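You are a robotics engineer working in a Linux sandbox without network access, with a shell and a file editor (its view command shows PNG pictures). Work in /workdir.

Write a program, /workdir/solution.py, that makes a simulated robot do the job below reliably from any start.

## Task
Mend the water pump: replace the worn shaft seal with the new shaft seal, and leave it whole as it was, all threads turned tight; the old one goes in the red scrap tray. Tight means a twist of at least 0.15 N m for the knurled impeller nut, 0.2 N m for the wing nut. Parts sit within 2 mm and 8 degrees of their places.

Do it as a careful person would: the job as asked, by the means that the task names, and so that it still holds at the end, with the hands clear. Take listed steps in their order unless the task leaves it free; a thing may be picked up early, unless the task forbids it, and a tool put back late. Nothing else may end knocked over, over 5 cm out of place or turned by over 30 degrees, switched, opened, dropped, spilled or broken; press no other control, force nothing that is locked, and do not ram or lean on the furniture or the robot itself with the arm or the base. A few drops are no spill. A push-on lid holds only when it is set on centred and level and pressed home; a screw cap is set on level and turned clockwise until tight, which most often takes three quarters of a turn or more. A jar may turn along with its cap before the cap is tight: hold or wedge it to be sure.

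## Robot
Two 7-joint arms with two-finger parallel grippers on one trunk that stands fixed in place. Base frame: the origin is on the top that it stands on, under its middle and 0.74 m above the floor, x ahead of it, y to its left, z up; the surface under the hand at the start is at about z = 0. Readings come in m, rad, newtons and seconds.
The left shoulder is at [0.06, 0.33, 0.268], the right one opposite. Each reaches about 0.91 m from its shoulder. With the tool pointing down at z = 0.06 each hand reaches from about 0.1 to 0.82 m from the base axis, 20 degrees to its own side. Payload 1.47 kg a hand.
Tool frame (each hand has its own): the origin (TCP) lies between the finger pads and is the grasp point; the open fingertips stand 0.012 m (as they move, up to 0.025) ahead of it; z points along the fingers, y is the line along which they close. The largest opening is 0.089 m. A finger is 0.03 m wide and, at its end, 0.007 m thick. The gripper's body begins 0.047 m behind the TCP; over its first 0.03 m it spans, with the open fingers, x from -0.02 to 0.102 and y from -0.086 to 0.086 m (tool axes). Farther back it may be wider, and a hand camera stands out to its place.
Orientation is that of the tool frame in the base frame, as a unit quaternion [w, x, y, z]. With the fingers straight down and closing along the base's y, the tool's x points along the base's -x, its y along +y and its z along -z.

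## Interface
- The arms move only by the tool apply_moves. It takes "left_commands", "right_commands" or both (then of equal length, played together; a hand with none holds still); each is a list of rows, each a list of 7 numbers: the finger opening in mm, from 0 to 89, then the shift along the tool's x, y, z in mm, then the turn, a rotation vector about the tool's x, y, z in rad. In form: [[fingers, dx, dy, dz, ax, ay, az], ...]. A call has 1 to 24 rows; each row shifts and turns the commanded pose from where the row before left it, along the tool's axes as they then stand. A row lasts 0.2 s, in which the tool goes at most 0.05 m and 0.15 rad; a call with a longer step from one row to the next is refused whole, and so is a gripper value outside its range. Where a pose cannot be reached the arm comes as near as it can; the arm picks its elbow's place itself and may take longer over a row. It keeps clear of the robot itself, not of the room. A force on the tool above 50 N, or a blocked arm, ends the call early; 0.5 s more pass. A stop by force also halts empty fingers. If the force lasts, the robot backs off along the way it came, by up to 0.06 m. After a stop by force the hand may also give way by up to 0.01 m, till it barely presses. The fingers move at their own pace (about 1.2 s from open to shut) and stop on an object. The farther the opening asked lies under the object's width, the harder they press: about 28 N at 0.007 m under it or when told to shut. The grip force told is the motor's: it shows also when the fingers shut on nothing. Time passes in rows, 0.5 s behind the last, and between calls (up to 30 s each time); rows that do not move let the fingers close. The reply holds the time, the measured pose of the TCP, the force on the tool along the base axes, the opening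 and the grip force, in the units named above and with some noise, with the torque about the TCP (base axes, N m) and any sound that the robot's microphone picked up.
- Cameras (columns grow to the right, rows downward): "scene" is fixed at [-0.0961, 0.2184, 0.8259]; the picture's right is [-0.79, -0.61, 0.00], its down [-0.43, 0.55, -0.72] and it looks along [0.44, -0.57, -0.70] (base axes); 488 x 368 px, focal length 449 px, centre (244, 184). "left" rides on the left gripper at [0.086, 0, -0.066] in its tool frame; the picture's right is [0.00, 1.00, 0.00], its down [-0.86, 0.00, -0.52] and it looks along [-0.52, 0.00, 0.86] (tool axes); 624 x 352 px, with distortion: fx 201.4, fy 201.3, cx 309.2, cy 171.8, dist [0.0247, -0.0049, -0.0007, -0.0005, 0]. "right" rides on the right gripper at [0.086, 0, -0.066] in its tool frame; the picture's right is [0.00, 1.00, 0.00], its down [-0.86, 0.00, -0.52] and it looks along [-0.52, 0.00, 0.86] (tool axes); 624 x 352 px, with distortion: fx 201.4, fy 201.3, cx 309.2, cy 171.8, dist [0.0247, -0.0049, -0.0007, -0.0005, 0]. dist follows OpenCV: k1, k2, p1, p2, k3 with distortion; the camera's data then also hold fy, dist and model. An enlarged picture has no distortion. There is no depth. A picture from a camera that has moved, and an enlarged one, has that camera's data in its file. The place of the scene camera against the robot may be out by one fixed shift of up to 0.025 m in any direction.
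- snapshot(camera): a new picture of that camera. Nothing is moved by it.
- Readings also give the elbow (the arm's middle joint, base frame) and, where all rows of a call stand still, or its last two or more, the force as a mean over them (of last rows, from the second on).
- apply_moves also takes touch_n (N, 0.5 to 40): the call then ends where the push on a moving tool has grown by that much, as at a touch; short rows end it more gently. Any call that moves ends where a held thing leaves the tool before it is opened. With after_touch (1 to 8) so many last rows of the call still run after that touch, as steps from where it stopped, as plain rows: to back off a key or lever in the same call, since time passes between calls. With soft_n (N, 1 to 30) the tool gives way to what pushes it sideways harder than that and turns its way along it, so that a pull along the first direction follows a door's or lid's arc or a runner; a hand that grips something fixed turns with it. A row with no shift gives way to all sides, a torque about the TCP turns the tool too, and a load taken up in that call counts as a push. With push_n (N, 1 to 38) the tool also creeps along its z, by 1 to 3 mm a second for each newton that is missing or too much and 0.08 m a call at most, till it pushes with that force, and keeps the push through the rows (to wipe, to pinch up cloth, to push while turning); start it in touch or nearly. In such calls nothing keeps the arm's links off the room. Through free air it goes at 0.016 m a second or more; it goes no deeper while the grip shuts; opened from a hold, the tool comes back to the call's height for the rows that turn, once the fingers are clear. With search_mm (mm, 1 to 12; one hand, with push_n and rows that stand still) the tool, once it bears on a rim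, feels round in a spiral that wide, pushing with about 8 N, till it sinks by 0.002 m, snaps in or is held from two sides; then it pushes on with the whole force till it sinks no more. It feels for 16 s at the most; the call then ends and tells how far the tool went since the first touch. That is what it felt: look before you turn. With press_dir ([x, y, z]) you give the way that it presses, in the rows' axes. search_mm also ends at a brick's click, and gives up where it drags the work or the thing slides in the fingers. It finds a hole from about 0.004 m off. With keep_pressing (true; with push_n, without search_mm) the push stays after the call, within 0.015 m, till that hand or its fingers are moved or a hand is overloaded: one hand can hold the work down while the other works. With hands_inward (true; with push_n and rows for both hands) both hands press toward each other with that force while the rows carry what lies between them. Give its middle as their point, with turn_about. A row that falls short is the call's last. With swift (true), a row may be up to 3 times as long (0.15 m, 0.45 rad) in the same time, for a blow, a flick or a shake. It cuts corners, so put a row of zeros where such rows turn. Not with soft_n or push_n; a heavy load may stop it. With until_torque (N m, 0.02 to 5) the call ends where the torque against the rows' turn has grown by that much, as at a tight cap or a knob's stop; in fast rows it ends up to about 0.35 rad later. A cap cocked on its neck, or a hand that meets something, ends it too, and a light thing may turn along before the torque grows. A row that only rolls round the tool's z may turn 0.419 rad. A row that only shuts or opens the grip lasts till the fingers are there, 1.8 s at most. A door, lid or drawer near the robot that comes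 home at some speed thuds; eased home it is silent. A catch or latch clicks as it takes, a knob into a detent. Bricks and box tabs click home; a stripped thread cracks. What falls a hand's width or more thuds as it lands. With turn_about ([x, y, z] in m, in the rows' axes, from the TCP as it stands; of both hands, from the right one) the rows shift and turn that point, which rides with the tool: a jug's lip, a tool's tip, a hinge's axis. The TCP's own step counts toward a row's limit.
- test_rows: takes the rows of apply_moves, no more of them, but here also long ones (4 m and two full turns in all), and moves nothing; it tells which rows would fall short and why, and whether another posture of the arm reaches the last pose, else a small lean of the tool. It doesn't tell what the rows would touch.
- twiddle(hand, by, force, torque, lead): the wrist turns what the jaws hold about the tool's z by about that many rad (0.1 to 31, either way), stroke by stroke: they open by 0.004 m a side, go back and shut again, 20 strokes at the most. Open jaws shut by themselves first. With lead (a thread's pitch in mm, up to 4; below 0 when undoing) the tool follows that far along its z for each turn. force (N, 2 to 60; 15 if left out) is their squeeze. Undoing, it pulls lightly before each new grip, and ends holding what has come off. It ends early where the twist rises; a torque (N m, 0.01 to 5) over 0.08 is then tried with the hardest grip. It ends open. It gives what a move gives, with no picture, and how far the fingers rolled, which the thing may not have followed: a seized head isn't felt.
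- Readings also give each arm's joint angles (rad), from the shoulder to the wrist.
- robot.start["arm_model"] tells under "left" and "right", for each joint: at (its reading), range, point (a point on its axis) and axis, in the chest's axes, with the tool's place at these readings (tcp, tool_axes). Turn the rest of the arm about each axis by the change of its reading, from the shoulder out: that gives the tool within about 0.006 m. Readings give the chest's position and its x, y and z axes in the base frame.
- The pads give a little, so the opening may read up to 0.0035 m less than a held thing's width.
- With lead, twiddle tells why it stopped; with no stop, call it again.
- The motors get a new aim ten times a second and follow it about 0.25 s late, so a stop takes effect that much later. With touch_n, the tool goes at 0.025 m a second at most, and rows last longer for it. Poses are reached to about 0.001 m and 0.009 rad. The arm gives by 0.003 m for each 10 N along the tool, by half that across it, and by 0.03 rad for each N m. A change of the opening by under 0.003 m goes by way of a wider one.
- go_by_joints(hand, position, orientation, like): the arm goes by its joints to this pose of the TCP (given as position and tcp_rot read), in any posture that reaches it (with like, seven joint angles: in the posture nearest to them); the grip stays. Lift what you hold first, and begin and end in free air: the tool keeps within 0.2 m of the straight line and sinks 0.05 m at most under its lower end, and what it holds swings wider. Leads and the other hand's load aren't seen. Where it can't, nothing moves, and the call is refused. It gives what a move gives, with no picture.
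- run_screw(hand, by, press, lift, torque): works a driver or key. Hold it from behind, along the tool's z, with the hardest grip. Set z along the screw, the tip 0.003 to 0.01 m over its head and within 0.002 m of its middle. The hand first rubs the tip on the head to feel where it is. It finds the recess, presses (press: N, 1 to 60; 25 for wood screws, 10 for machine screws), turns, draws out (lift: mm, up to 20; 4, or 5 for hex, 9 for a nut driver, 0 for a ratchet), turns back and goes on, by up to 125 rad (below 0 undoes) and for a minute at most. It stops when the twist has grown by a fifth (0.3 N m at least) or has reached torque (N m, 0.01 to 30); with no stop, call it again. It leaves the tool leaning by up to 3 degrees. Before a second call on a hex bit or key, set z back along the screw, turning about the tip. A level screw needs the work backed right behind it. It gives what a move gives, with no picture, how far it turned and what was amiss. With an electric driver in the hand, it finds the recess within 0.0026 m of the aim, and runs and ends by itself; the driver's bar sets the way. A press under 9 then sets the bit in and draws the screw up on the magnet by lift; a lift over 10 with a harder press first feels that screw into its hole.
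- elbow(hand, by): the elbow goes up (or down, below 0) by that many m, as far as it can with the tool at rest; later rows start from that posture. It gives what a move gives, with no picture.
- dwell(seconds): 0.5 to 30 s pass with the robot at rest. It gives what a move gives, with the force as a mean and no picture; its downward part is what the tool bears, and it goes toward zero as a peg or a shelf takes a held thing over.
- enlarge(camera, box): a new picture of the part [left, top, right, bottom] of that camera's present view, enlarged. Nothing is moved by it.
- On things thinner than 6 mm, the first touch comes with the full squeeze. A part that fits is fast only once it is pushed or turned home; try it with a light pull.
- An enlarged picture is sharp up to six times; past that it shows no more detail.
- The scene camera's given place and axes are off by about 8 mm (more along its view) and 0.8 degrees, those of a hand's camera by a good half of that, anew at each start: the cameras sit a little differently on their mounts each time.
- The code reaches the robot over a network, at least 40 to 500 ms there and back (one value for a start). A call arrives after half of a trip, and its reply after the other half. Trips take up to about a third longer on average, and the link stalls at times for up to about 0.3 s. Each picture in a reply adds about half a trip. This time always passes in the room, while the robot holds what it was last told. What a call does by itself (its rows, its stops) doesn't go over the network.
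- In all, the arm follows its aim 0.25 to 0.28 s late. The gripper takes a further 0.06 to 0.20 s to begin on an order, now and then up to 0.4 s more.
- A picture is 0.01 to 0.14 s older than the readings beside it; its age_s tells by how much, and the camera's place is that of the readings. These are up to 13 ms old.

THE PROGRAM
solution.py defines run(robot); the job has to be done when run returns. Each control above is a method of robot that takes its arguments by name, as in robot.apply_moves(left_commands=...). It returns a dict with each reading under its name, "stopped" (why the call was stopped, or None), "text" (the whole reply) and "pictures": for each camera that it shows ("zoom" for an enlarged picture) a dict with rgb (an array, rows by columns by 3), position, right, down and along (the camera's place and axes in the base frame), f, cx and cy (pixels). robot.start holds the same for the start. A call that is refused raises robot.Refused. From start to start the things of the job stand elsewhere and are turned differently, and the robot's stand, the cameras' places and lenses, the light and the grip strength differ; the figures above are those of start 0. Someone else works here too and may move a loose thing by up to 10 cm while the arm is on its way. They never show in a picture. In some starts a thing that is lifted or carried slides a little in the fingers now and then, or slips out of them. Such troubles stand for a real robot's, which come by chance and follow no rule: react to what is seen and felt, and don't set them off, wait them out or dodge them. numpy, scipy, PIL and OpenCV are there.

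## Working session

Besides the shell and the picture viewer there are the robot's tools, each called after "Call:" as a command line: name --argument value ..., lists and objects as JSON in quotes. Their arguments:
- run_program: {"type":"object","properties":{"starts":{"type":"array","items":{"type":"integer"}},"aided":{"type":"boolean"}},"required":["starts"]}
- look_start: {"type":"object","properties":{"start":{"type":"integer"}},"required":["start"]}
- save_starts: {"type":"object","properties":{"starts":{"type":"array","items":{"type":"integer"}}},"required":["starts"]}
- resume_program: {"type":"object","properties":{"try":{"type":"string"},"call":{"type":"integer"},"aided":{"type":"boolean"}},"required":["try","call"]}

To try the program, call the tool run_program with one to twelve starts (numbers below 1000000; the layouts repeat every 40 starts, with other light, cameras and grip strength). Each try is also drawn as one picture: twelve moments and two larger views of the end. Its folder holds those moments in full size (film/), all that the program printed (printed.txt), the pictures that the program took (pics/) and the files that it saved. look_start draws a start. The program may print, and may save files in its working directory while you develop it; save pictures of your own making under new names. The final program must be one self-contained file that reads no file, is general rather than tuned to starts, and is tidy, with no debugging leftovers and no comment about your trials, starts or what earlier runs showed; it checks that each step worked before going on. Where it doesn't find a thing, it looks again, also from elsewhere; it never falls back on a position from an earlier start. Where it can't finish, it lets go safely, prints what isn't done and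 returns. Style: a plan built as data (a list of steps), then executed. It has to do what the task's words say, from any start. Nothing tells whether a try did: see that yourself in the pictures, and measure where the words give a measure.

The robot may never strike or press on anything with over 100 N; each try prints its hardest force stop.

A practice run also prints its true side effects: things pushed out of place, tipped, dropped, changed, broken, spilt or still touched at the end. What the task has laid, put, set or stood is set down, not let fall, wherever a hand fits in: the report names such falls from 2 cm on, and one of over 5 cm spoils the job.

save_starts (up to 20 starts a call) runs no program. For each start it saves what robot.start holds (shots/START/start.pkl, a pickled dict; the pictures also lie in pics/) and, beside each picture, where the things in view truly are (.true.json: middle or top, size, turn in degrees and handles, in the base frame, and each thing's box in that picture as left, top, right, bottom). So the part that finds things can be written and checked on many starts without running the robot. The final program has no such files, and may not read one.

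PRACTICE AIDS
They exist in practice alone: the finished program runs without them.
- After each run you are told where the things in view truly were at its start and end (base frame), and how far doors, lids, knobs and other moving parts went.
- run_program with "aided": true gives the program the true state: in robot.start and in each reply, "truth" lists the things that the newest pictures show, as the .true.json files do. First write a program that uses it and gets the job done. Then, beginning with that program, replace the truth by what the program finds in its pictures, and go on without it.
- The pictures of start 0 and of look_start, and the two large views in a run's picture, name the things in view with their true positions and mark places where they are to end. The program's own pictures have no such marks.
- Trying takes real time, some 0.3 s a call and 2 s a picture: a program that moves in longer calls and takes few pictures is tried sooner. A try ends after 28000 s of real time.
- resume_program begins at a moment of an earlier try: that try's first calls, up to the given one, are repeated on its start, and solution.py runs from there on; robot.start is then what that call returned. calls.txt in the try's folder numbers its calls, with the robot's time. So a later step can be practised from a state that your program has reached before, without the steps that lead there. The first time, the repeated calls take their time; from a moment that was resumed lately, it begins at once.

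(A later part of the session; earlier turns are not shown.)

```bash
cd /workdir && cat src/c_things.py src/d_arm.py
```

```text
# ---------------------------------------------------------------- the things and how they look
# A rim is a level round edge, (radius, height over the thing's foot). Lengths are in m, openings in mm.
# A block is (x from, x to, y from, y to, height), a drum an upright cylinder (radius, height).
# The pump's x runs from its axis toward the outlet, its y through the two studs.

COVER_RIMS, COVER_SEAT = ((0.01455, 0.040), (0.0199, 0.040), (0.0449, 0.0125)), 0.096
CASING_RIMS = ((0.035, 0.1008), (0.0449, 0.1015))
HUB_RIMS, HUB_SEAT = ((0.00695, 0.009), (0.00333, 0.009)), 0.110
SHAFT_TOP, STUD_TOP, STUD_SPAN = 0.113, 0.119, 0.062
PUMP_BLOCKS = ((-0.065, 0.065, -0.065, 0.065, 0.010), (0.0, 0.072, -0.025, 0.025, 0.056),
               (0.0, 0.075, -0.012, 0.012, 0.098), (-0.010, 0.010, -0.072, 0.072, 0.102),
               (-0.003, 0.003, 0.059, 0.065, STUD_TOP), (-0.003, 0.003, -0.065, -0.059, STUD_TOP))
PUMP_DRUMS = ((0.048, 0.102), (0.005, SHAFT_TOP))
TRAY_HALF, TRAY_WALL, TRAY_TOP, TRAY_FLOOR = np.array([0.054, 0.044]), 0.004, 0.031, 0.004
PITCH, THREAD = 0.001, 0.006
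GOOD_MATCH = 0.45


def wing_outline():
    """Both faces of both wings of a wing nut; they lie along x."""
    corners = np.array([(5.5, 9.2), (8.6, 18), (9.8, 19.6), (11, 20), (13.5, 20), (15, 19), (15.9, 17.3), (16.5, 12.3),
                        (16.2, 11.2), (12.2, 5.2), (7, 2.9)])
    run = np.r_[0, np.cumsum(np.linalg.norm(np.diff(corners, axis=0), axis=1))]
    steps = np.arange(0.5, run[-1] - 0.5, 0.8)[:, None] + [0.0, 0.05]
    x, z = np.interp(steps, run, corners[:, 0]), np.interp(steps, run, corners[:, 1])
    return np.concatenate([np.stack([end * x, face + 0 * x, z], -1) for end in (1, -1) for face in (1.5, -1.5)]) / 1000


def ear_outline(z):
    """The ends of the two ears that the studs go through; they lie along y."""
    outer_half = ring(0.0095, z, (0, STUD_SPAN), 48)[:25]
    return np.concatenate([outer_half, outer_half * [-1, -1, 1]])


def on_studs(outline):
    return np.concatenate([outline + [0, side * STUD_SPAN, 0] for side in (1, -1)])


def tray_outline():
    corners = np.array([(1, 1), (-1, 1), (-1, -1), (1, -1), (1, 1)])
    steps = (np.arange(4)[:, None] + np.linspace(0.15, 0.85, 12)).reshape(-1, 1) + [0.0, 0.01]
    x, y = (np.interp(steps, range(5), corners[:, k]) for k in (0, 1))
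    return np.concatenate([np.stack([x * TRAY_HALF[0], y * TRAY_HALF[1], z + 0 * x], -1) for z in (0.0, TRAY_TOP)])


def tray_blocks():
    (x, y), wall = TRAY_HALF, TRAY_WALL
    return ((-x, x, -y, y, TRAY_FLOOR), (-x, wall - x, -y, y, TRAY_TOP), (x - wall, x, -y, y, TRAY_TOP),
            (-x, x, -y, wall - y, TRAY_TOP), (-x, x, y - wall, y, TRAY_TOP))


@dataclass(eq=False)
class Part:
    """A part of the pump, and what is known of where it is.

    Its state is "pump" (in its place), "loose" (over its shaft or studs, but not known to be home), "hand",
    "table" (seen to stand upright there), "fallen" (lying anywhere, anyhow), "tray" or "lost".
    """
    name: str
    hue: tuple                  # its greenness and blueness
    rims: tuple                 # those that show best from above
    more_rims: tuple
    drums: tuple                # these and its blocks enclose it
    width: float                # between the fingers
    opening: float              # of the fingers round it
    grip: float                 # height of the TCP over its foot
    waist: float                # height at which it is taken when it is not upright
    seat: float                 # height of its foot on the pump
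    blocks: tuple = ()
    marks: np.ndarray = None    # edges that show how it is turned
    stud: int = 0               # the side of the stud that it sits on; 0 for the pump's axis
    flat: bool = False          # gripped by flat faces, which lie along its x
    reversible: bool = False    # has the same outline upside down
    chamfer: bool = False       # its bore has one, and that end has to be up
    stroke: float = 0.0         # a nut's turn in one grip
    torques: tuple = ()         # the twist that a nut is given; the lower ones are for fingers that slip
    state: str = "pump"
    place: np.ndarray = None    # of its foot
    axis: np.ndarray = field(default_factory=lambda: UPRIGHT)       # from its foot to its top
    tumbled: bool = False       # has been lost from sight, and may have turned over
    yaw: float = 0.0
    rise: float = 0.0           # how far it stands over its seat

    @property
    def radius(self):
        return max([radius for radius, _ in self.drums] + [block[3] for block in self.blocks])

    @property
    def height(self):
        return max(height for _, height in self.drums)

    @property
    def guide(self):
        """The height of the shaft or studs that it goes over."""
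        return STUD_TOP if self.stud or self.radius > STUD_SPAN else SHAFT_TOP

    def lean(self, toward):
        """How far it leans toward a heading, when it has fallen."""
        return np.arctan2(self.axis @ heading(toward), self.axis[2])


def make_parts():
    seal = dict(rims=((0.01255, 0.012), (0.0053, 0.0112)), more_rims=((0.01255, 0.0), (0.0053, 0.0008)),
                drums=((0.0125, 0.012),), width=25, opening=35, grip=0.0272, waist=0.006, seat=0.076, reversible=True)
    wing_nut = dict(hue=(0.0, 0.0), rims=HUB_RIMS, more_rims=raised(HUB_RIMS, -0.009), marks=wing_outline(),
                    drums=((0.0165, 0.020),), width=3.2, opening=43, grip=0.0355, waist=0.0135, seat=HUB_SEAT,
                    flat=True, stroke=PI, torques=(0.30, 0.24))
    parts = [
        Part("first wing nut", stud=1, **wing_nut),
        Part("second wing nut", stud=-1, **wing_nut),
        Part("cover", hue=(0.03, 0.55), rims=COVER_RIMS, more_rims=(),
             marks=np.concatenate([ear_outline(0.014), on_studs(ring(0.0037, 0.014, count=36))]),
             drums=((0.046, 0.016), (0.020, 0.040)), blocks=((-0.010, 0.010, -0.072, 0.072, 0.016),),
             width=40, opening=54, grip=0.046, waist=0.028, seat=COVER_SEAT),
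        Part("knurled nut", hue=(0.0, 0.0), rims=((0.0106, 0.012), (0.0034, 0.012)), more_rims=((0.0106, 0.0), (0.0034, 0.0)),
             drums=((0.011, 0.012),), width=22, opening=32, grip=0.028, waist=0.006, seat=0.104,
             reversible=True, chamfer=True, stroke=4.6, torques=(0.22, 0.18, 0.155)),
        Part("impeller", hue=(0.34, -1.13), rims=((0.01095, 0.016), (0.0053, 0.016)), more_rims=((0.0239, 0.006), (0.033, 0.006)),
             drums=((0.033, 0.010), (0.011, 0.016)), width=22, opening=33, grip=0.0332, waist=0.014, seat=0.088),
        Part("worn seal", hue=(-0.05, -0.62), **seal),
        Part("new seal", hue=(-0.06, 0.88), state="lost", **seal),
    ]
    return {part.name: part for part in parts}


def raised(rims, by):
    return tuple((radius, z + by) for radius, z in rims)


def best_place(view, rims, near, reach, cell=0.0005):
    """Where within reach of a foot point the rims match best, and how well."""
    grid = Grid(near, reach, cell)
    score = ring_match(view, grid, rims, near[2])
    best = np.unravel_index(np.argmax(score), score.shape)
    return at(grid.place(best), near[2]), score[best]


def best_yaw(views, outline, place, around, reach=PI / 2, step=0.01, blur=0.0004):
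    """How an outline at a place is most likely turned, and how well it then matches."""
    yaws = around + np.arange(-reach, reach, step)
    outlines = np.stack([placed(outline, place, yaw) for yaw in yaws])
    score = np.mean([outline_match(view, outlines, blur) for view in views], 0)
    return yaws[np.argmax(score)], score.max()


def colour_fits(view, part, foot):
    radius, z = max(part.rims)
    return abs(np.median(blueness(view.sample(view.project(ring(0.8 * radius, z)[:, 0] + foot)))) - part.hue[1]) < 0.65


def see_part(view, part, near, reach):
    """The foot point and yaw of a part that stands upright within reach of a foot point, or None."""
    foot, _ = best_place(view, part.rims, near, reach)
    rims = outline_of(part.rims)
    foot[:2] = fit_outline([view], lambda x: placed(rims, at(x, near[2])), foot[:2], [0.002] * 2, (0.0006, 0.0004))
    each = [outline_match(view, placed(ring(*rim), foot)) for rim in part.rims]
    if np.mean(each) < GOOD_MATCH or min(each) < 0.2 or not colour_fits(view, part, foot):
        return None
    return foot, part.yaw if part.marks is None else best_yaw([view], part.marks, foot, part.yaw)[0]


def shows_chamfer(view, part):
    """Whether the bore of a standing part has a chamfer on top: a ring round it that is shaded unlike the face."""
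    (radius, height), _ = part.rims
    top = part.place + UPRIGHT * height
    x = fit_outline([view], lambda x: ring(x[2], top[2], x), [*top[:2], radius], [0.001, 0.001, 0.0005], (0.0005, 0.0003))
    bore, edge, face = (tones(view.sample(view.project(ring(share * x[2], top[2], x)[:, 0]), view.rgb))[:, 2]
                        for share in (0.276, 0.333, 0.4))
    return np.abs(edge - face).mean() > 0.25 * np.abs(bore - face).mean()


def likely_places(view, rims, middle, reach, blue=False, count=4):
    """The places in a wide view where level rims may be, the likeliest first."""
    radius, top = max(rims)
    grid = Grid(middle, reach, max(0.0008, 0.8 / view.scale(at(middle, top))))
    score = ring_match(view, grid, rims, 0.0)
    if blue:
        colour = cv2.GaussianBlur(blueness(view.flatten(grid, top)[0]), (0, 0), 0.4 * radius / grid.cell)
        score = score * np.clip(colour / 0.4, 0.2, 1.0)
    return [grid.place(index) for index in peaks(score, int(0.02 / grid.cell), 0.2)[:count]]


def likeness(rgb, part):
    """How much colours are like a part's: 0 to 1."""
    hue = np.array(part.hue)
    return np.exp(-0.5 * (((tones(rgb)[..., :2] - hue) / ([0.04, 0.15] + 0.2 * np.abs(hue))) ** 2).sum(-1))


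def patches(view, part, near):
    """For each pixel, how much a patch of the part's size and colour, with sharp edges, stands out there."""
    size = min(part.radius, 0.045) * view.scale(near)
    sharp = cv2.GaussianBlur(np.abs(edge_field(view.smooth)), (0, 0), 0.2 * size)
    cue = (likeness(view.smooth, part) * np.minimum(sharp / 0.15, 1)).astype(np.float32)
    return np.maximum(cv2.GaussianBlur(cue, (0, 0), 0.55 * size) - 0.8 * cv2.GaussianBlur(cue, (0, 0), 1.3 * size), 0)


@lru_cache(maxsize=None)
def edges_of(part):
    """A part's edges about its middle, and for each point on them the normals of two faces; it shows if one of them does."""
    edges, faces = [], []
    for radius, z in part.rims + part.more_rims:
        outer = radius > 0.006
        edges.append(ring(radius, z, count=24 if outer else 12))
        level = np.tile(UPRIGHT if z > 0.003 else -UPRIGHT, (len(edges[-1]), 1))
        faces.append(np.stack([level, edges[-1][:, 0] * [1, 1, 0] if outer else level], 1))
    if part.marks is not None:
        edges.append(part.marks[::3])
        faces.append(np.tile([[0, 1, 0], [0, -1, 0]], (len(edges[-1]), 1, 1)))
    return np.concatenate(edges) - UPRIGHT * part.height / 2, np.concatenate(faces)


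def pose_match(view, part, middles, turns, blur):
    """For each of many poses, how well the part's visible edges, its two flanks and its colour fit the picture."""
    def posed(points):
        return points @ turns.transpose(0, 2, 1) + middles[:, None]

    (edges, faces), (radius, top) = edges_of(part), part.rims[0]
    to_camera = np.einsum("pji,pj->pi", turns, view.camera()[0] - middles)
    across = np.cross(UPRIGHT, to_camera / np.linalg.norm(to_camera, axis=1, keepdims=True))[:, None]
    side_on = np.linalg.norm(across, axis=-1)
    steps = (np.linspace(0.15, 0.85, 7)[:, None] + [0.0, 0.01]).reshape(-1, 1) * UPRIGHT * top - UPRIGHT * part.height / 2
    flanks = [posed(steps + way * radius * across / side_on[..., None]) for way in (1, -1)]
    outlines = np.concatenate([posed(edges.reshape(-1, 3)), *flanks], 1).reshape(len(middles), -1, 2, 3)
    weights = np.c_[(np.einsum("nki,pi->pnk", faces, to_camera) > 0).any(-1), np.tile(side_on ** 2, len(steps))]
    shape = (edge_support(view, outlines, blur) * weights).sum(-1) / np.maximum(weights.sum(-1), 0.4 * len(edges))
    radius, top = max(part.rims + part.more_rims)
    inside = posed(np.concatenate([ring(0.75 * radius, share * top - part.height / 2, count=6)[:, 0] for share in (0.1, 0.9)]))
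    return shape * np.minimum(0.4 + likeness(view.sample(view.project(inside)), part).mean(-1), 1.0)


def fit_pose(views, part, near, possible):
    """The match, middle and rotation of the part's best pose near a point: many at random, then ever closer round the best."""
    chance = np.random.default_rng(0)
    middles = near + chance.normal(0, max(0.003, part.radius / 7), (6000, 3)) * [1, 1, 2]
    middles[:, 2] = np.abs(middles[:, 2] - 0.005) + 0.005
    turns = Rotation.from_quat(chance.normal(size=(len(middles), 4)))
    for blur, spread in ((0.0014, 0.5), (0.0012, 0.35), (0.001, 0.2), (0.0007, 0.12), (0.0005, 0.06), (0.0004, 0.0)):
        score = np.mean([pose_match(view, part, middles, turns.as_matrix(), blur) for view in views], 0) * possible(middles)
        best = np.repeat(np.argsort(-score)[:70], 20)
        middles = middles[best] + chance.normal(0, 0.004 * spread, (len(best), 3)) * [1, 1, 1.5]
        turns = Rotation.from_rotvec(chance.normal(0, 0.35 * spread, (len(best), 3))) * turns[best]
    return score.max(), middles[0], turns[0]


def see_lying(views, part, middle, reach, possible):
    """The poses in which a part may lie round a place, from views of several sides; possible(points) tells where it can be."""
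    grid = Grid(middle, reach, 0.003)
    points = np.stack([grid.points(z) for z in np.arange(0.006, 0.15, 0.004)])
    score = 0.0
    for view in views:
        pixels = view.project(points)
        score = score + np.sqrt(view.sample(pixels, patches(view, part, middle))[..., 0] * view.shows(pixels)) / len(views)
    return [fit_pose(views, part, points[index], possible) for index in peaks(score * possible(points), (9, 7, 7), 0.1)[:6]]


def pump_rims(closed):
    return raised(COVER_RIMS, COVER_SEAT) if closed else CASING_RIMS


def see_pump(view, closed, near, reach):
    """The axis of the pump, with its cover on or off, or None."""
    outline = outline_of(pump_rims(closed))
    axis, _ = best_place(view, pump_rims(closed), near, reach)
    axis[:2] = fit_outline([view], lambda x: placed(outline, at(x, 0.0)), axis[:2], [0.002] * 2, (0.0008, 0.0005))
    return axis if outline_match(view, placed(outline, axis)) > GOOD_MATCH else None


def see_pump_yaw(views, closed, axis):
    marks = np.concatenate([ear_outline(HUB_SEAT if closed else 0.102), on_studs(ring(0.002, STUD_TOP, count=24))])
    return outlet_side(views, axis, best_yaw(views, marks, axis, 0.0, step=0.004)[0])


def see_tray(view, middle, reach):
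    """The middle and yaw of the red tray, or None."""
    grid, outline = Grid(middle, reach, 0.002), tray_outline()
    image, seen = view.flatten(grid, TRAY_TOP)
    labels, count = ndimage.label(ndimage.binary_closing((redness(image) > 0.3) & seen, iterations=2))
    for label in range(1, count + 1):
        cells = np.argwhere(labels == label)
        centre, sides, angle = cv2.minAreaRect(cells.astype(np.float32))
        short, long = np.sort(sides) * grid.cell
        if 0.078 < short < 0.135 and 0.098 < long < 0.155 and len(cells) > 0.6 * sides[0] * sides[1]:
            shifts = Grid(grid.place(centre), 0.016, 0.002).points().reshape(-1, 3)
            poses = [(*shift[:2], np.radians(angle) + turn) for turn in (0, PI / 2) for shift in shifts]
            outlines = np.stack([placed(outline, at(pose, 0.0), pose[2]) for pose in poses])
            pose = poses[np.argmax(outline_match(view, outlines, 0.0015))]
            pose = fit_outline([view], lambda x: placed(outline, at(x, 0.0), x[2]), pose, [0.004, 0.004, 0.1], (0.003, 0.002))
            return at(pose, 0.0), pose[2]
    return None


def see_bare_table(view, grid, round_about):
    """The cells that show the bare table top: wide, even patches of the colour that prevails round a place."""
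    image, seen = view.flatten(grid, 0.0)
    tone = tones(image)
    near = seen & (np.linalg.norm(grid.points() - at(round_about, 0.0), axis=-1) < 0.25)
    off = np.abs(tone - np.median(tone[near], 0)) / [0.06, 0.22, 0.75]
    even = np.hypot(*np.gradient(tone[..., 2])) < 0.09
    labels, count = ndimage.label(ndimage.binary_opening(seen & even & (off.max(-1) < 1), iterations=2))
    wide = np.bincount(labels.ravel()) * grid.cell ** 2 > 0.006
    return wide[labels] & (labels > 0)


def fit_mount(sightings, mount, axis, yaw, cells):
    """Measure the camera's mount from sightings (view, rims, their place on the pump); gives the pump's axis and yaw."""
    for cell in cells:
        found = []
        for view, rims, place in sightings:
            top = max(z for _, z in rims)
            seen, match = best_place(view, rims, placed(at(place, 0.0), axis, yaw), 25 * cell, cell)
            if match > 0.4:
                found.append((view, at(place, top), view.project(at(seen, top))))

        def misses(x):
            mount.error = x[:6]
            gaps = [(view.project(placed(point, at(x[6:8], 0.0), x[8])) - pixel) / view.scale(point + axis)
                    for view, point, pixel in found]
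            return np.r_[np.ravel(gaps) / 0.0004, x[:6] / mount.spread, (x[8] - yaw) / 0.1]

        x = least_squares(misses, np.r_[mount.error, axis[:2], yaw], loss="soft_l1", x_scale=0.005).x
        mount.error, axis, yaw = x[:6], at(x[6:8], 0.0), x[8]
    return axis, yaw


def refine_mount(views, mount, axis, yaw):
    """Fit the mount and the closed pump to all its rims; gives the pump's axis and yaw, and how well they match."""
    whole = np.concatenate([outline_of(pump_rims(True)), on_studs(outline_of(raised(HUB_RIMS, HUB_SEAT)))])

    def model(x):
        mount.error = x[:6]
        return placed(whole, at(x[6:8], 0.0), x[8])

    x = fit_outline(views, model, np.r_[mount.error, axis[:2], yaw], np.r_[mount.spread, 0.01, 0.01, 0.1],
                    (0.0016, 0.001, 0.0006, 0.0004))
    return at(x[6:8], 0.0), x[8], [outline_match(view, model(x)) for view in views]


def outlet_side(views, axis, yaw):
    """Of the two ways that the pump may face, the one with the brass outlet at its x."""
    def brass(way):
        spot = placed(ring(0.002, 0.095, (0.071, 0), 8)[:, 0], axis, way)
        return sum(-blueness(view.sample(view.project(spot))).mean() for view in views if view.shows(view.project(spot)).all())

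    return max((yaw, yaw + PI), key=brass)


# ---------------------------------------------------------------- the arm

UP = [0, 0, -1]                 # in the axes of a tool that points down
MOST_SHIFT, MOST_TURN, MOST_ROLL, MOST_ROWS = 0.048, 0.145, 0.41, 24
MOST_TWIST = 2.3                # of the wrist, from where the camera faces away from the shoulder
NEAREST, FARTHEST = 0.187, 0.66  # of the wrist, from the shoulder's axis


@dataclass(eq=False)
class Stance:
    """A pose of the tool, fingers down: the TCP, the heading of the camera's side, and the wrist's lean that way."""
    place: np.ndarray
    yaw: float
    tilt: float = 0.0

    @property
    def tool(self):
        return Rotation.from_euler("ZXY", [self.yaw, PI, -self.tilt])

    def higher(self, by):
        return Stance(self.place + [0, 0, by], self.yaw, self.tilt)

    def level(self, z):
        return self.higher(z - self.place[2])

    def equals(self, other):
        return np.linalg.norm(self.place - other.place) < 0.002 and abs(self.yaw - other.yaw) + abs(self.tilt - other.tilt) < 0.01

    def resembles(self, other):
        return apart(self.place, other.place) < 0.02 and abs(self.yaw - other.yaw) + 2 * abs(self.tilt - other.tilt) < 0.4


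class Arm:
    """One arm with its gripper and camera. Its aim is the commanded pose, from which the next row goes on."""

    def __init__(self, robot, hand):
        self.robot, self.hand, self.reading = robot, hand, robot.start
        self.shoulder = at(np.add(robot.start["chest position"], robot.start["arm_model"][hand]["point"][0]), 0.0)
        self.opening = min(self.gap, 89.0)
        self.aim_here()
        self.mount = Mount(robot.start["pictures"][hand], self.tcp, self.tool)

    def read(self, name):
        return self.reading[f"{self.hand}_{name}"]

    @property
    def tcp(self):
        return np.array(self.read("position"))

    @property
    def tool(self):
        w, x, y, z = self.read("tcp_rot")
        return Rotation.from_quat([x, y, z, w])

    @property
    def gap(self):
        return self.read("finger_gap") * 1000

    @property
    def stance(self):
        place, tool = self.aim
        _, side, ahead = tool.as_matrix().T
        yaw = nearest(np.arctan2(side[0], -side[1]), self.facing(place, self.read("joint angles")[6]))
        return Stance(place, yaw, np.arcsin(-ahead @ heading(yaw)))

    @property
    def twist(self):
        return self.facing(self.aim[0]) - self.stance.yaw

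    def aim_here(self):
        self.aim = self.tcp, self.tool

    def facing(self, place, twist=0.0):
        """The yaw that the tool has over a place with the wrist at this twist."""
        return np.arctan2(place[1] - self.shoulder[1], place[0] - self.shoulder[0]) - twist

    def spans(self, stance):
        """Whether a stance lies in the ring and the twist that the arm works in."""
        wrist = stance.place - stance.tool.apply([0, 0, 0.25])
        return NEAREST <= apart(wrist, self.shoulder) <= FARTHEST and abs(self.facing(stance.place) - stance.yaw) <= MOST_TWIST

    def reaches(self, stances):
        rows = self.rows(stances, cut=False)
        return "fall short" not in self.robot.test_rows(**{f"{self.hand}_commands": rows})["text"]

    def way(self, start, goal, step=MOST_SHIFT):
        """Stances from one to another, on a curve round the shoulder."""
        ends = np.array([[apart(s.place, self.shoulder), self.facing(s.place), s.place[2], s.yaw, s.tilt] for s in (start, goal)])
        out, swing, rise, turn, lean = np.abs(ends[1] - ends[0])
        count = int(max(np.linalg.norm([out, swing * ends[:, 0].max(), rise]) / step, (turn + lean) / MOST_TURN) * 1.02) + 1
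        return [Stance(at(self.shoulder + radius * heading(azimuth), z), yaw, tilt)
                for radius, azimuth, z, yaw, tilt in np.linspace(*ends, count + 1)[1:]]

    def rows(self, stances, origin=None, cut=True):
        """The rows that lead through stances, from the aim or another pose."""
        (place, tool), rows = origin or self.aim, []
        for stance in stances:
            shift, turn = stance.place - place, (tool.inv() * stance.tool).as_rotvec()
            pieces = int(cut * max(np.linalg.norm(shift) / MOST_SHIFT, np.linalg.norm(turn) / MOST_TURN)) + 1
            for _ in range(pieces):
                rows.append([self.opening, *tool.inv().apply(shift / pieces) * 1000, *turn / pieces])
                place, tool = place + shift / pieces, tool * Rotation.from_rotvec(turn / pieces)
        return np.array(rows).tolist()

    def still(self, count=1):
        return [[self.opening, 0, 0, 0, 0, 0, 0]] * count

    def rolling(self, angle, step=MOST_ROLL):
        """Rows that turn the tool about its own axis, counter-clockwise from above."""
        count = int(abs(angle) / step) + 1
        return [[self.opening, 0, 0, 0, 0, 0, -float(angle) / count]] * count

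    def send(self, rows, **options):
        """Play rows. Tells whether a touch, a torque or a search that was asked for ended them."""
        for first in range(0, len(rows), MOST_ROWS):
            some = rows[first:first + MOST_ROWS]
            self.reading = self.robot.apply_moves(**{f"{self.hand}_commands": some}, **options)
            stop, short = self.reading["stopped"], "out of reach" in self.reading["text"]
            for row in some:
                place, tool = self.aim
                self.aim = place + tool.apply(row[1:4]) / 1000, tool * Rotation.from_rotvec(row[4:])
            if stop or short or "push_n" in options:
                self.aim_here()
            if short:
                raise OutOfReach("a pose is out of reach")
            if stop and (not options or any(words in stop for words in ("left the tool", "passed its limit", "blocked"))):
                raise Trouble(stop)
            if stop:
                return True
        return False

    def go(self, goal, step=MOST_SHIFT, rest=1, **options):
        """Move to a stance; back again if the arm falls short of it."""
        start = self.stance
        try:
            return self.send(self.rows(self.way(start, goal, step)) + self.still(rest), **options)
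        except OutOfReach:
            self.send(self.rows(self.way(self.stance, start, step)))
            raise

    def settle(self, goal, opening=None):
        """Make up what the measured pose lacks of a stance and take that as the aim; then maybe set the fingers."""
        rows = self.rows([goal], (self.tcp, self.tool))
        if opening is not None:
            self.opening = opening
            rows += self.still()
        self.send(rows)
        self.aim = goal.place, goal.tool

    def open(self, opening):
        self.opening = opening
        self.send(self.still())
        self.aim_here()

    def unfold(self, stance):
        """Go to a stance by the joints, into a posture from which the wrist can turn far both ways."""
        x, y, z, w = stance.tool.as_quat().tolist()
        azimuth = float(self.facing(stance.place))
        self.reading = self.robot.go_by_joints(hand=self.hand, position=stance.place.tolist(), orientation=[w, x, y, z],
                                               like=[azimuth, -0.5, 0.0, 2.2, 0.0, 1.3, azimuth - float(stance.yaw)])
        self.aim = stance.place, stance.tool
        if np.linalg.norm(self.tcp - stance.place) > 0.02:
            self.aim_here()
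            raise Trouble("the arm did not get over the table")

    def snapshot(self):
        return View(self.robot.snapshot(camera=self.hand)["pictures"][self.hand], self.tcp, self.mount)

    def zoom(self, point, reach):
        """An enlarged view of what lies within reach of a point."""
        whole = View({**self.robot.start["pictures"][self.hand], **self.mount.axes_at(self.tool)}, self.tcp, self.mount)
        size = np.array(whole.rgb.shape[1::-1], float)
        half = size / size[1] * np.clip(reach * whole.scale(point), size[1] / 12, size[1] / 2 - 1)
        middle = np.clip(whole.project(point), half, size - half)
        box = np.r_[middle - half, middle + half].astype(int).tolist()
        return View(self.robot.enlarge(camera=self.hand, box=box)["pictures"]["zoom"], self.tcp, self.mount)
```

```bash
cd /workdir && cat src/e_bench.py src/g_plan.py dev/trace.py dev/sub.py
```

```text
# ---------------------------------------------------------------- the bench, and the room that the hand needs

MAST_RADIUS = 0.04


def fingertips(opening):
    """How far the fingertips stand ahead of the TCP; they swing forward as they shut."""
    return np.sqrt(0.055 ** 2 - (opening / 2000 - 0.009) ** 2) - 0.030


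def box_points(x, y, z, spacing=0.011):
    steps = [np.linspace(low, high, int((high - low) / step) + 2) for (low, high), step in zip((x, y, z), (spacing, spacing, 0.04))]
    return np.stack(np.meshgrid(*steps), -1).reshape(-1, 3)


@lru_cache(maxsize=None)
def hand_points(opening):
    """Points that fill the hand, in the tool's frame."""
    half = opening / 2000
    fingers = np.concatenate([box_points((-0.015, 0.015), (half, half + 0.011), (-0.012, fingertips(opening)), 0.007),
                              box_points((-0.015, 0.015), (half, half + 0.028), (-0.012, 0.004), 0.007)])
    return np.concatenate([
        fingers, fingers * [1, -1, 1],
        box_points((-0.020, 0.020), (-half - 0.042, half + 0.042), (-0.047, -0.012)),       # the fingers' links
        box_points((-0.038, 0.038), (-0.055, 0.055), (-0.150, -0.077)),                     # the body
        box_points((-0.056, -0.030), (-0.020, 0.020), (-0.130, -0.077)),                    # its socket
        box_points((0.030, 0.105), (-0.020, 0.020), (-0.085, -0.047)),                      # the camera
        box_points((-0.048, 0.048), (-0.048, 0.048), (-0.190, -0.150), 0.02),               # the wrist
        box_points((-0.055, 0.055), (-0.055, 0.055), (-0.300, -0.220), 0.02),
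    ])


def carried(points, stances):
    """Where points of the tool's frame are in each of some stances."""
    return np.stack([stance.place + stance.tool.apply(points) for stance in stances])


@dataclass(eq=False)
class Hold:
    """How a part sits in the fingers."""
    part: Part
    foot: np.ndarray            # in the tool's frame
    turn: float                 # the part's yaw less the tool's
    tilt: float = 0.0           # of the tool, when the part is upright
    square: bool = True         # known to be upright and in the middle of the fingers

    @property
    def axes(self):
        """The part's axes in the tool's frame."""
        return Stance(self.foot, 0.0, self.tilt).tool.inv()

    def stance(self, foot, yaw, tilt=0.0):
        """The stance with this yaw and tilt that puts the part's foot at a point."""
        stance = Stance(foot, yaw, tilt)
        stance.place = foot - stance.tool.apply(self.foot)
        return stance

    def standing(self, foot, yaw, tilt):
        """Such a stance, raised so far that neither the hand nor the part dips below that point."""
        stance = self.stance(foot, yaw, tilt)
        lowest = stance.place[2] + stance.tool.apply(self.points(self.part.width))[:, 2].min()
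        return stance.higher(max(foot[2] - lowest, 0.0))

    def points(self, opening):
        """Points of the hand at an opening and of the part, in the tool's frame."""
        ends = np.concatenate([ring(self.part.radius * share, z, count=36)[:, 0]
                               for share, z in ((0.3, 0.0), (0.65, 0.0), (1.0, 0.0), (1.0, self.part.drums[0][1]))])
        return np.concatenate([hand_points(opening), self.foot + self.axes.apply(ends)])


class Bench:
    """What is known of the table: where the things stand and how high they are."""

    def __init__(self, shoulders):
        self.shoulders, self.parts = shoulders, make_parts()
        self.pump, self.pump_yaw, self.tray, self.tray_yaw = None, 0.0, None, 0.0
        self.grid = Grid(shoulders[0] + [0.2, 0.15, 0], 0.6, 0.004)
        self.bare = np.zeros(self.grid.points().shape[:2], bool)
        self.others = np.zeros(self.bare.shape)

    @property
    def closed(self):
        return self.parts["cover"].state in ("pump", "loose")

    def seat(self, part):
        """Where a part's foot is while it is over its shaft or studs."""
        return placed(np.array([0, part.stud * STUD_SPAN, part.seat + part.rise]), self.pump, self.pump_yaw)

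    def standing_parts(self, without):
        """Each part whose place is known, with that place and its yaw."""
        for part in self.parts.values():
            if part is without or part.state in ("hand", "lost"):
                continue
            yield (part, self.seat(part), self.pump_yaw) if part.state in ("pump", "loose") else (part, part.place, part.yaw)

    def chart(self, views):
        """Mark the bare table, and take every large unknown patch for the foot of something steep and tall."""
        self.bare = np.any([see_bare_table(view, self.grid, self.pump) for view in views], 0)
        known = self.bare.copy()
        for place, radius in [(self.pump, 0.12), (self.tray, 0.085), *[(shoulder, 0.14) for shoulder in self.shoulders]]:
            known |= np.linalg.norm(self.grid.points() - place, axis=-1) < radius
        inside = ndimage.distance_transform_edt(~known) * self.grid.cell
        large = ndimage.distance_transform_edt(inside < 0.045) * self.grid.cell < 0.045
        self.others = np.where(large, np.minimum(3 * inside, 0.29), 0.0)

    def solids(self, without):
        """Place, yaw, blocks and drums of each known thing; the first ones are the feet of the robot's mast and arms."""
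        yield np.zeros(3), 0.0, (), ((MAST_RADIUS, 0.05),)
        for shoulder in self.shoulders:
            yield shoulder, 0.0, (), ((0.062, 0.06), (0.092, 0.012))
        if self.pump is not None:
            yield self.pump, self.pump_yaw, PUMP_BLOCKS, PUMP_DRUMS
            for part, place, yaw in self.standing_parts(without):
                yield place, yaw, part.blocks, part.drums
        if self.tray is not None:
            yield self.tray, self.tray_yaw, tray_blocks(), ()

    def heights(self, points, margin, without=None):
        """The height of what stands under points, or within a margin of them."""
        top = self.others[self.grid.index(points)]
        top = np.where(top > 0, np.minimum(top + 3 * margin, 0.29), 0.0)
        for place, yaw, blocks, drums in self.solids(without):
            x, y, _ = np.moveaxis(placed(points - place, 0.0, -yaw), -1, 0)
            for x0, x1, y0, y1, height in blocks:
                outside = (x - np.clip(x, x0, x1)) ** 2 + (y - np.clip(y, y0, y1)) ** 2
                top = np.maximum(top, (outside <= margin ** 2) * (place[2] + height))
            for radius, height in drums:
                top = np.maximum(top, (x * x + y * y <= (radius + margin) ** 2) * (place[2] + height))
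        return top

    def lacking(self, stances, points, margin, without=None):
        """For each stance, how much higher it has to be for points of the tool to keep a margin from all things."""
        points = carried(points, stances)
        top = self.heights(points, margin, without)
        return (top + (top > TRAY_FLOOR) * margin / 2 - points[..., 2]).max(1)

    def room(self, stances, points, without=None):
        """For each stance, about how far points of the tool stay from all things, up to 16 mm."""
        from_mast = np.linalg.norm(carried(points, stances)[..., :2], axis=-1).min(1) - MAST_RADIUS
        return 0.004 * sum((self.lacking(stances, points, margin, without) < 0.0005) & (from_mast > margin)
                           for margin in (0.003, 0.007, 0.011, 0.016))

    def may_rest(self, part, points):
        """Whether a part's middle can be at points: not in mid-air, and not inside another thing but the open casing."""
        in_casing = (np.linalg.norm((points - self.pump)[..., :2], axis=-1) < 0.032) & (not self.closed)
        lowest = np.where(in_casing, 0.08, self.heights(points, 0.0, part) + 0.004)
        highest = self.heights(points, 0.004, part) + min(part.radius, 0.03) + 0.008
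        return (lowest < points[..., 2]) & (points[..., 2] < highest)

    def note(self, part, middle, turn):
        """Take over the pose in which a part was seen to lie."""
        side, _, axis = turn.as_matrix().T
        axis = -axis if part.reversible and axis @ (part.axis + UPRIGHT) < 0 else axis
        part.axis = axis if axis[2] < np.cos(0.35) else UPRIGHT
        part.yaw = nearest(np.arctan2(side[1], side[0]), part.yaw, PI)
        part.place = middle - part.axis * part.height / 2
        lowest = part.place[2] if part.axis is UPRIGHT else middle[2] + turn.apply(edges_of(part)[0][:, 0])[:, 2].min()
        if lowest < 0.003:
            part.place[2] -= lowest
        rise = part.place[2] - part.seat
        if part.axis is UPRIGHT and apart(middle, self.seat(part)) < 0.004 and -0.004 < rise < part.guide - part.seat - 0.001:
            part.state, part.rise = "loose", 0.0 if rise < 0.0025 else THREAD if part.stroke else rise
        elif part.name == "worn seal" and (np.abs(placed(middle - self.tray, 0.0, -self.tray_yaw)) < [*TRAY_HALF, TRAY_TOP]).all():
            part.state = "tray"
        else:
            part.state = "fallen"

    def workable(self, points):
        """Whether the right hand can work at places without getting behind the mast or near the other arm."""
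        own, other = (points - shoulder for shoulder in self.shoulders)
        return (own[..., 0] > 0.1 * np.abs(own[..., 1])) & (np.hypot(other[..., 0], other[..., 1]) > 0.17)

    def free_places(self, part):
        """Bare places within the arm's reach where a part may stand for a while, the best first."""
        points = self.grid.points()

        def away(place):
            return np.linalg.norm(points - at(place, 0.0), axis=-1)

        cover, own = self.parts["cover"], self.shoulders[0]
        taken = [(self.pump, 0.11), (self.tray, 0.07), (np.zeros(3), 0.07), (self.shoulders[1], 0.1)]
        taken += [(place, other.radius + 0.005) for other, place, _ in self.standing_parts(part)]
        if self.closed and part is not cover:
            taken += [(place, cover.radius + 0.005) for place in islice(self.free_places(cover), 1)]
        spare = np.min([ndimage.distance_transform_edt(self.bare) * self.grid.cell,
                        *[away(place) - radius for place, radius in taken]], 0) - part.radius
        from_tall = np.minimum(ndimage.distance_transform_edt(self.others < 0.02) * self.grid.cell, away((0, 0)) - 0.07)
        cost = away(self.pump) - 3 * np.minimum(spare, 0.045) - 2 * np.minimum(from_tall, 0.12)
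        cost[(spare < 0.005) | (away(own) < NEAREST + 0.04) | (away(own) > FARTHEST - 0.03) | ~self.workable(points)] = np.inf
        while np.isfinite(cost.min()):
            place = points[np.unravel_index(np.argmin(cost), cost.shape)]
            yield place
            cost[away(place) < 0.03] = np.inf


# ---------------------------------------------------------------- the plan

# What to do with a part in each state. A step is done when its part is in a state that is not named.
FETCH = {"lost": Job.search, "fallen": Job.pick_up_fallen}
TAKE_OFF = {**FETCH, "pump": Job.lift_off, "loose": Job.lift_off, "hand": Job.park}
SCRAP = {**TAKE_OFF, "table": Job.pick_up, "hand": Job.lay_in_tray}
FIT = {**FETCH, "table": Job.pick_up, "hand": Job.insert, "loose": Job.secure}

PLAN = [
    ("make room for the right arm", Job.make_room),
    ("find the pump", Job.find_pump),
    ("find the tray and the new seal", Job.survey),
    ("take off the first wing nut", Job.follow, "first wing nut", TAKE_OFF),
    ("take off the second wing nut", Job.follow, "second wing nut", TAKE_OFF),
    ("take off the cover", Job.follow, "cover", TAKE_OFF),
    ("take off the knurled nut", Job.follow, "knurled nut", TAKE_OFF),
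    ("take off the impeller", Job.follow, "impeller", TAKE_OFF),
    ("put the worn seal in the red tray", Job.follow, "worn seal", SCRAP),
    ("fit the new seal", Job.follow, "new seal", FIT),
    ("fit the impeller", Job.follow, "impeller", FIT),
    ("screw the knurled nut on tight", Job.follow, "knurled nut", FIT),
    ("fit the cover", Job.follow, "cover", FIT),
    ("screw the first wing nut on tight", Job.follow, "first wing nut", FIT),
    ("screw the second wing nut on tight", Job.follow, "second wing nut", FIT),
    ("take the hand clear", Job.stand_back),
]
ATTEMPTS = 6


def carry_out(job, troubles, skill, *arguments):
    """Do one step, with a new attempt after each trouble. Tells whether it is done."""
    for attempt in range(ATTEMPTS):
        try:
            if attempt:
                job.recover()
            skill(job, *arguments)
            return True
        except troubles as trouble:
            print(f"Trouble: {trouble}.")
    return False


def run(robot):
    job, troubles = Job(robot), (Trouble, robot.Refused)
    for number, (_, *step) in enumerate(PLAN):
        if not carry_out(job, troubles, *step):
            carry_out(job, troubles, Job.recover)
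            print("Not done: " + "; ".join(words for words, *_ in PLAN[number:]) + ".")
            return
    print("The new seal is in, the pump is closed and tight, and the worn seal lies in the red tray.")


# ======== dev tracer (never in the final file)
import time as _time, pickle as _pickle, traceback as _tb, functools as _ft
_LOG=open('log.txt','w',buffering=1); _D=[0]; _T=[0.0]; _TRUTH=[None]; _N=[0]; _JOB=[None]; _VIEWS=[]
def _say(*a): print('%6.1f'%_T[0],' '*_D[0],*a,file=_LOG)
def _f(x):
    if isinstance(x,Part): return x.name
    if isinstance(x,Stance): return 'S(%s y%.0f t%.0f)'%(_f(x.place),np.degrees(x.yaw),np.degrees(x.tilt))
    if isinstance(x,np.ndarray): return str(np.round(x*1000,1).tolist()) if x.size<=6 else 'arr'
    if isinstance(x,(float,np.floating)): return '%.3f'%x
    if isinstance(x,(tuple,list)): return '('+','.join(_f(y) for y in x[:7])+')'
    if isinstance(x,(str,int,bool,np.bool_)) or x is None: return str(x)
    return type(x).__name__
_NAMES={'first wing nut':'wing nut','second wing nut':'wing nut','cover':'pump cover','knurled nut':'knurled','impeller':'brass impeller','worn seal':'worn','new seal':'new shaft'}
def _true(part,near):
    c=[t for t in _TRUTH[0] or [] if _NAMES[part.name] in t['name'] and 'foot_top_z' in t]
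    if not c: return ''
    t=min(c,key=lambda t:apart(t['centre'],near))
    return 'TRUE %s foot %.0f yaw %s tilt %s'%(_f(np.array(t['centre'])),t['foot_top_z'][0]*1000,t['yaw'],t.get('tilt'))
def _wrap(cls,name,quiet=False):
    fn=getattr(cls,name)
    @_ft.wraps(fn)
    def w(self,*a,**k):
        if not quiet: _say('>',name,*map(_f,a))
        _D[0]+=1
        try: r=fn(self,*a,**k)
        except Trouble as e:
            if not getattr(e,'said',0): _say('!! TROUBLE',e); e.said=1
            raise
        finally: _D[0]-=1
        if name=='spot': _say('< spot',a[0].name,'near',_f(a[1]),r,_f(a[0].place),'yaw %.1f'%np.degrees(a[0].yaw),_true(a[0],a[1]),_TINT[0],'pic',len(_VIEWS)-1); _TINT[0]=''
        elif name=='search': _say('< search',a[0].state,_f(a[0].place),'axis',_f(a[0].axis),'rise',_f(a[0].rise))
        elif name=='measure_pump': _say('< measure',r,_f(self.bench.pump),'%.2f'%np.degrees(self.bench.pump_yaw),_f(self.arm.mount.error))
        elif name=='survey': _say('< tray',_f(self.bench.tray),'%.0f'%np.degrees(self.bench.tray_yaw)); cv2.imwrite('map.png',np.stack([self.bench.bare*80.,np.sqrt(np.minimum(self.bench.heights(self.bench.grid.points(),0.),.3)/.3)*255,0*self.bench.others],-1)[::-1,::-1])
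        elif name=='close_on': _say('< hold',_f(self.hold.foot),'gap %.1f'%self.arm.gap)
        elif name=='turn': _say('< turn',_f(a[1]),r,'turns %.2f'%(a[0].rise*1000))
        elif r is not None: _say('<',name,_f(r))
        return r
    setattr(cls,name,w)
for _n,_v in list(vars(Job).items()):
    if callable(_v) and not _n.startswith('_') and _n not in ('tool_points','route','check_hold','wide_views','near_views','grip_options','shut','seated','upright_grips','righting_grips','surroundings','can_travel','square_twist','straighten','best_upright_grip','check_thread'):
        _wrap(Job,_n,_n in('spot','turn','best_stance','regrip','overlook'))
for _d in (FETCH,TAKE_OFF,SCRAP,FIT):
    for _k in _d: _d[_k]=getattr(Job,_d[_k].__name__)
PLAN[:]=[(w,getattr(Job,f.__name__),*a) for w,f,*a in PLAN]
_cf=colour_fits
def colour_fits(view,part,foot):
    radius,z=max(part.rims); _TINT[0]='tint %.2f match %s'%(np.median(blueness(view.sample(view.project(ring(.8*radius,z)[:,0]+foot)))),np.round([outline_match(view,placed(ring(*r),foot)) for r in part.rims],2))
    return _cf(view,part,foot)
_TINT=['']
_sl=see_lying
def see_lying(views,part,*a):
    r=_sl(views,part,*a)
    _say('   poses',[('%.2f'%m,_f(c),int(np.degrees(np.arccos(t.as_matrix()[2,2])))) for m,c,t in sorted(r,key=lambda p:-p[0])[:3]],_true(part,part.place),'pic',len(_VIEWS)-1)
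    return r
_vinit=View.__init__
def _vi(self,picture,tcp,mount):
    _vinit(self,picture,tcp,mount)
    if picture is _LASTPIC[0]:
        _pickle.dump(dict(pic=picture,tcp=tcp,error=mount.error,place=mount.place,axes=mount.axes.as_quat(),truth=_TRUTH[0],t=_T[0]),open('v%03d.pkl'%len(_VIEWS),'wb')); _VIEWS.append(1)
View.__init__=_vi; _LASTPIC=[None]
class _Proxy:
    def __init__(s,r): s._r=r; s.start=r.start; s.Refused=r.Refused
    def __getattr__(s,name):
        fn=getattr(s._r,name)
        def call(**k):
            t0=_time.time()
            try: r=fn(**k)
            except Exception as e: _say('REFUSED',name,e); raise
            if name!='test_rows': _N[0]+=1
            if r.get('pictures'):
                _TRUTH[0]=r.get('truth'); _LASTPIC[0]=list(r['pictures'].values())[-1]
            if 'right_position' in r and name!='test_rows':
                _T[0]=r['t']; rows=k.get('right_commands',[])
                w,x,y,z=r['right_tcp_rot']; m=Rotation.from_quat([x,y,z,w]).as_matrix()
                ex=' | '.join(l for l in r['text'].split('\n') if not l.startswith(('t:','left','right_','chest','right joints')))
                ex=ex.replace('the commanded pose is now the measured one','').replace('(right hand)','').split('; the commanded pose now')[0]
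                _say('  #%d'%_N[0],name[:5],len(rows),' '.join('%s=%s'%(a[:5],b) for a,b in k.items() if a in('touch_n','push_n','until_torque','search_mm')),'p',_f(np.array(r['right_position'])),'y%.0f l%.1f'%(np.degrees(np.arctan2(m[0,1],-m[1,1])),np.degrees(np.arccos(min(1,-m[2,2])))),'F',r['right_force'],'T',r['right_torque'][2],'w%.1f g%.0f'%(r['right_finger_gap']*1000,r['right_grasp_force']),'J3 %.1f J7 %.1f'%(r['right_joint angles'][2],r['right_joint angles'][6]),ex[:200])
            elif name=='test_rows' and 'fall short' in r['text']: _say('  test',r['text'][:200].replace('\n',' '))
            return r
        return call
_run=run
def run(robot):
    try: (globals().get('dev_run') or _run)(_Proxy(robot))
    except Exception: _say(_tb.format_exc()); raise
    _say('END')
def sub(f,a,b,n=1):
    s=open(f).read(); assert s.count(a)>=1,(f,a); assert n==0 or s.count(a)==n,(f,a,s.count(a)); open(f,'w').write(s.replace(a,b))
A='src/a_head.py'; V='src/b_vision.py'; J='src/f_job.py'; C='src/c_things.py'; B='src/e_bench.py'; D='src/d_arm.py'; G='src/g_plan.py'
```

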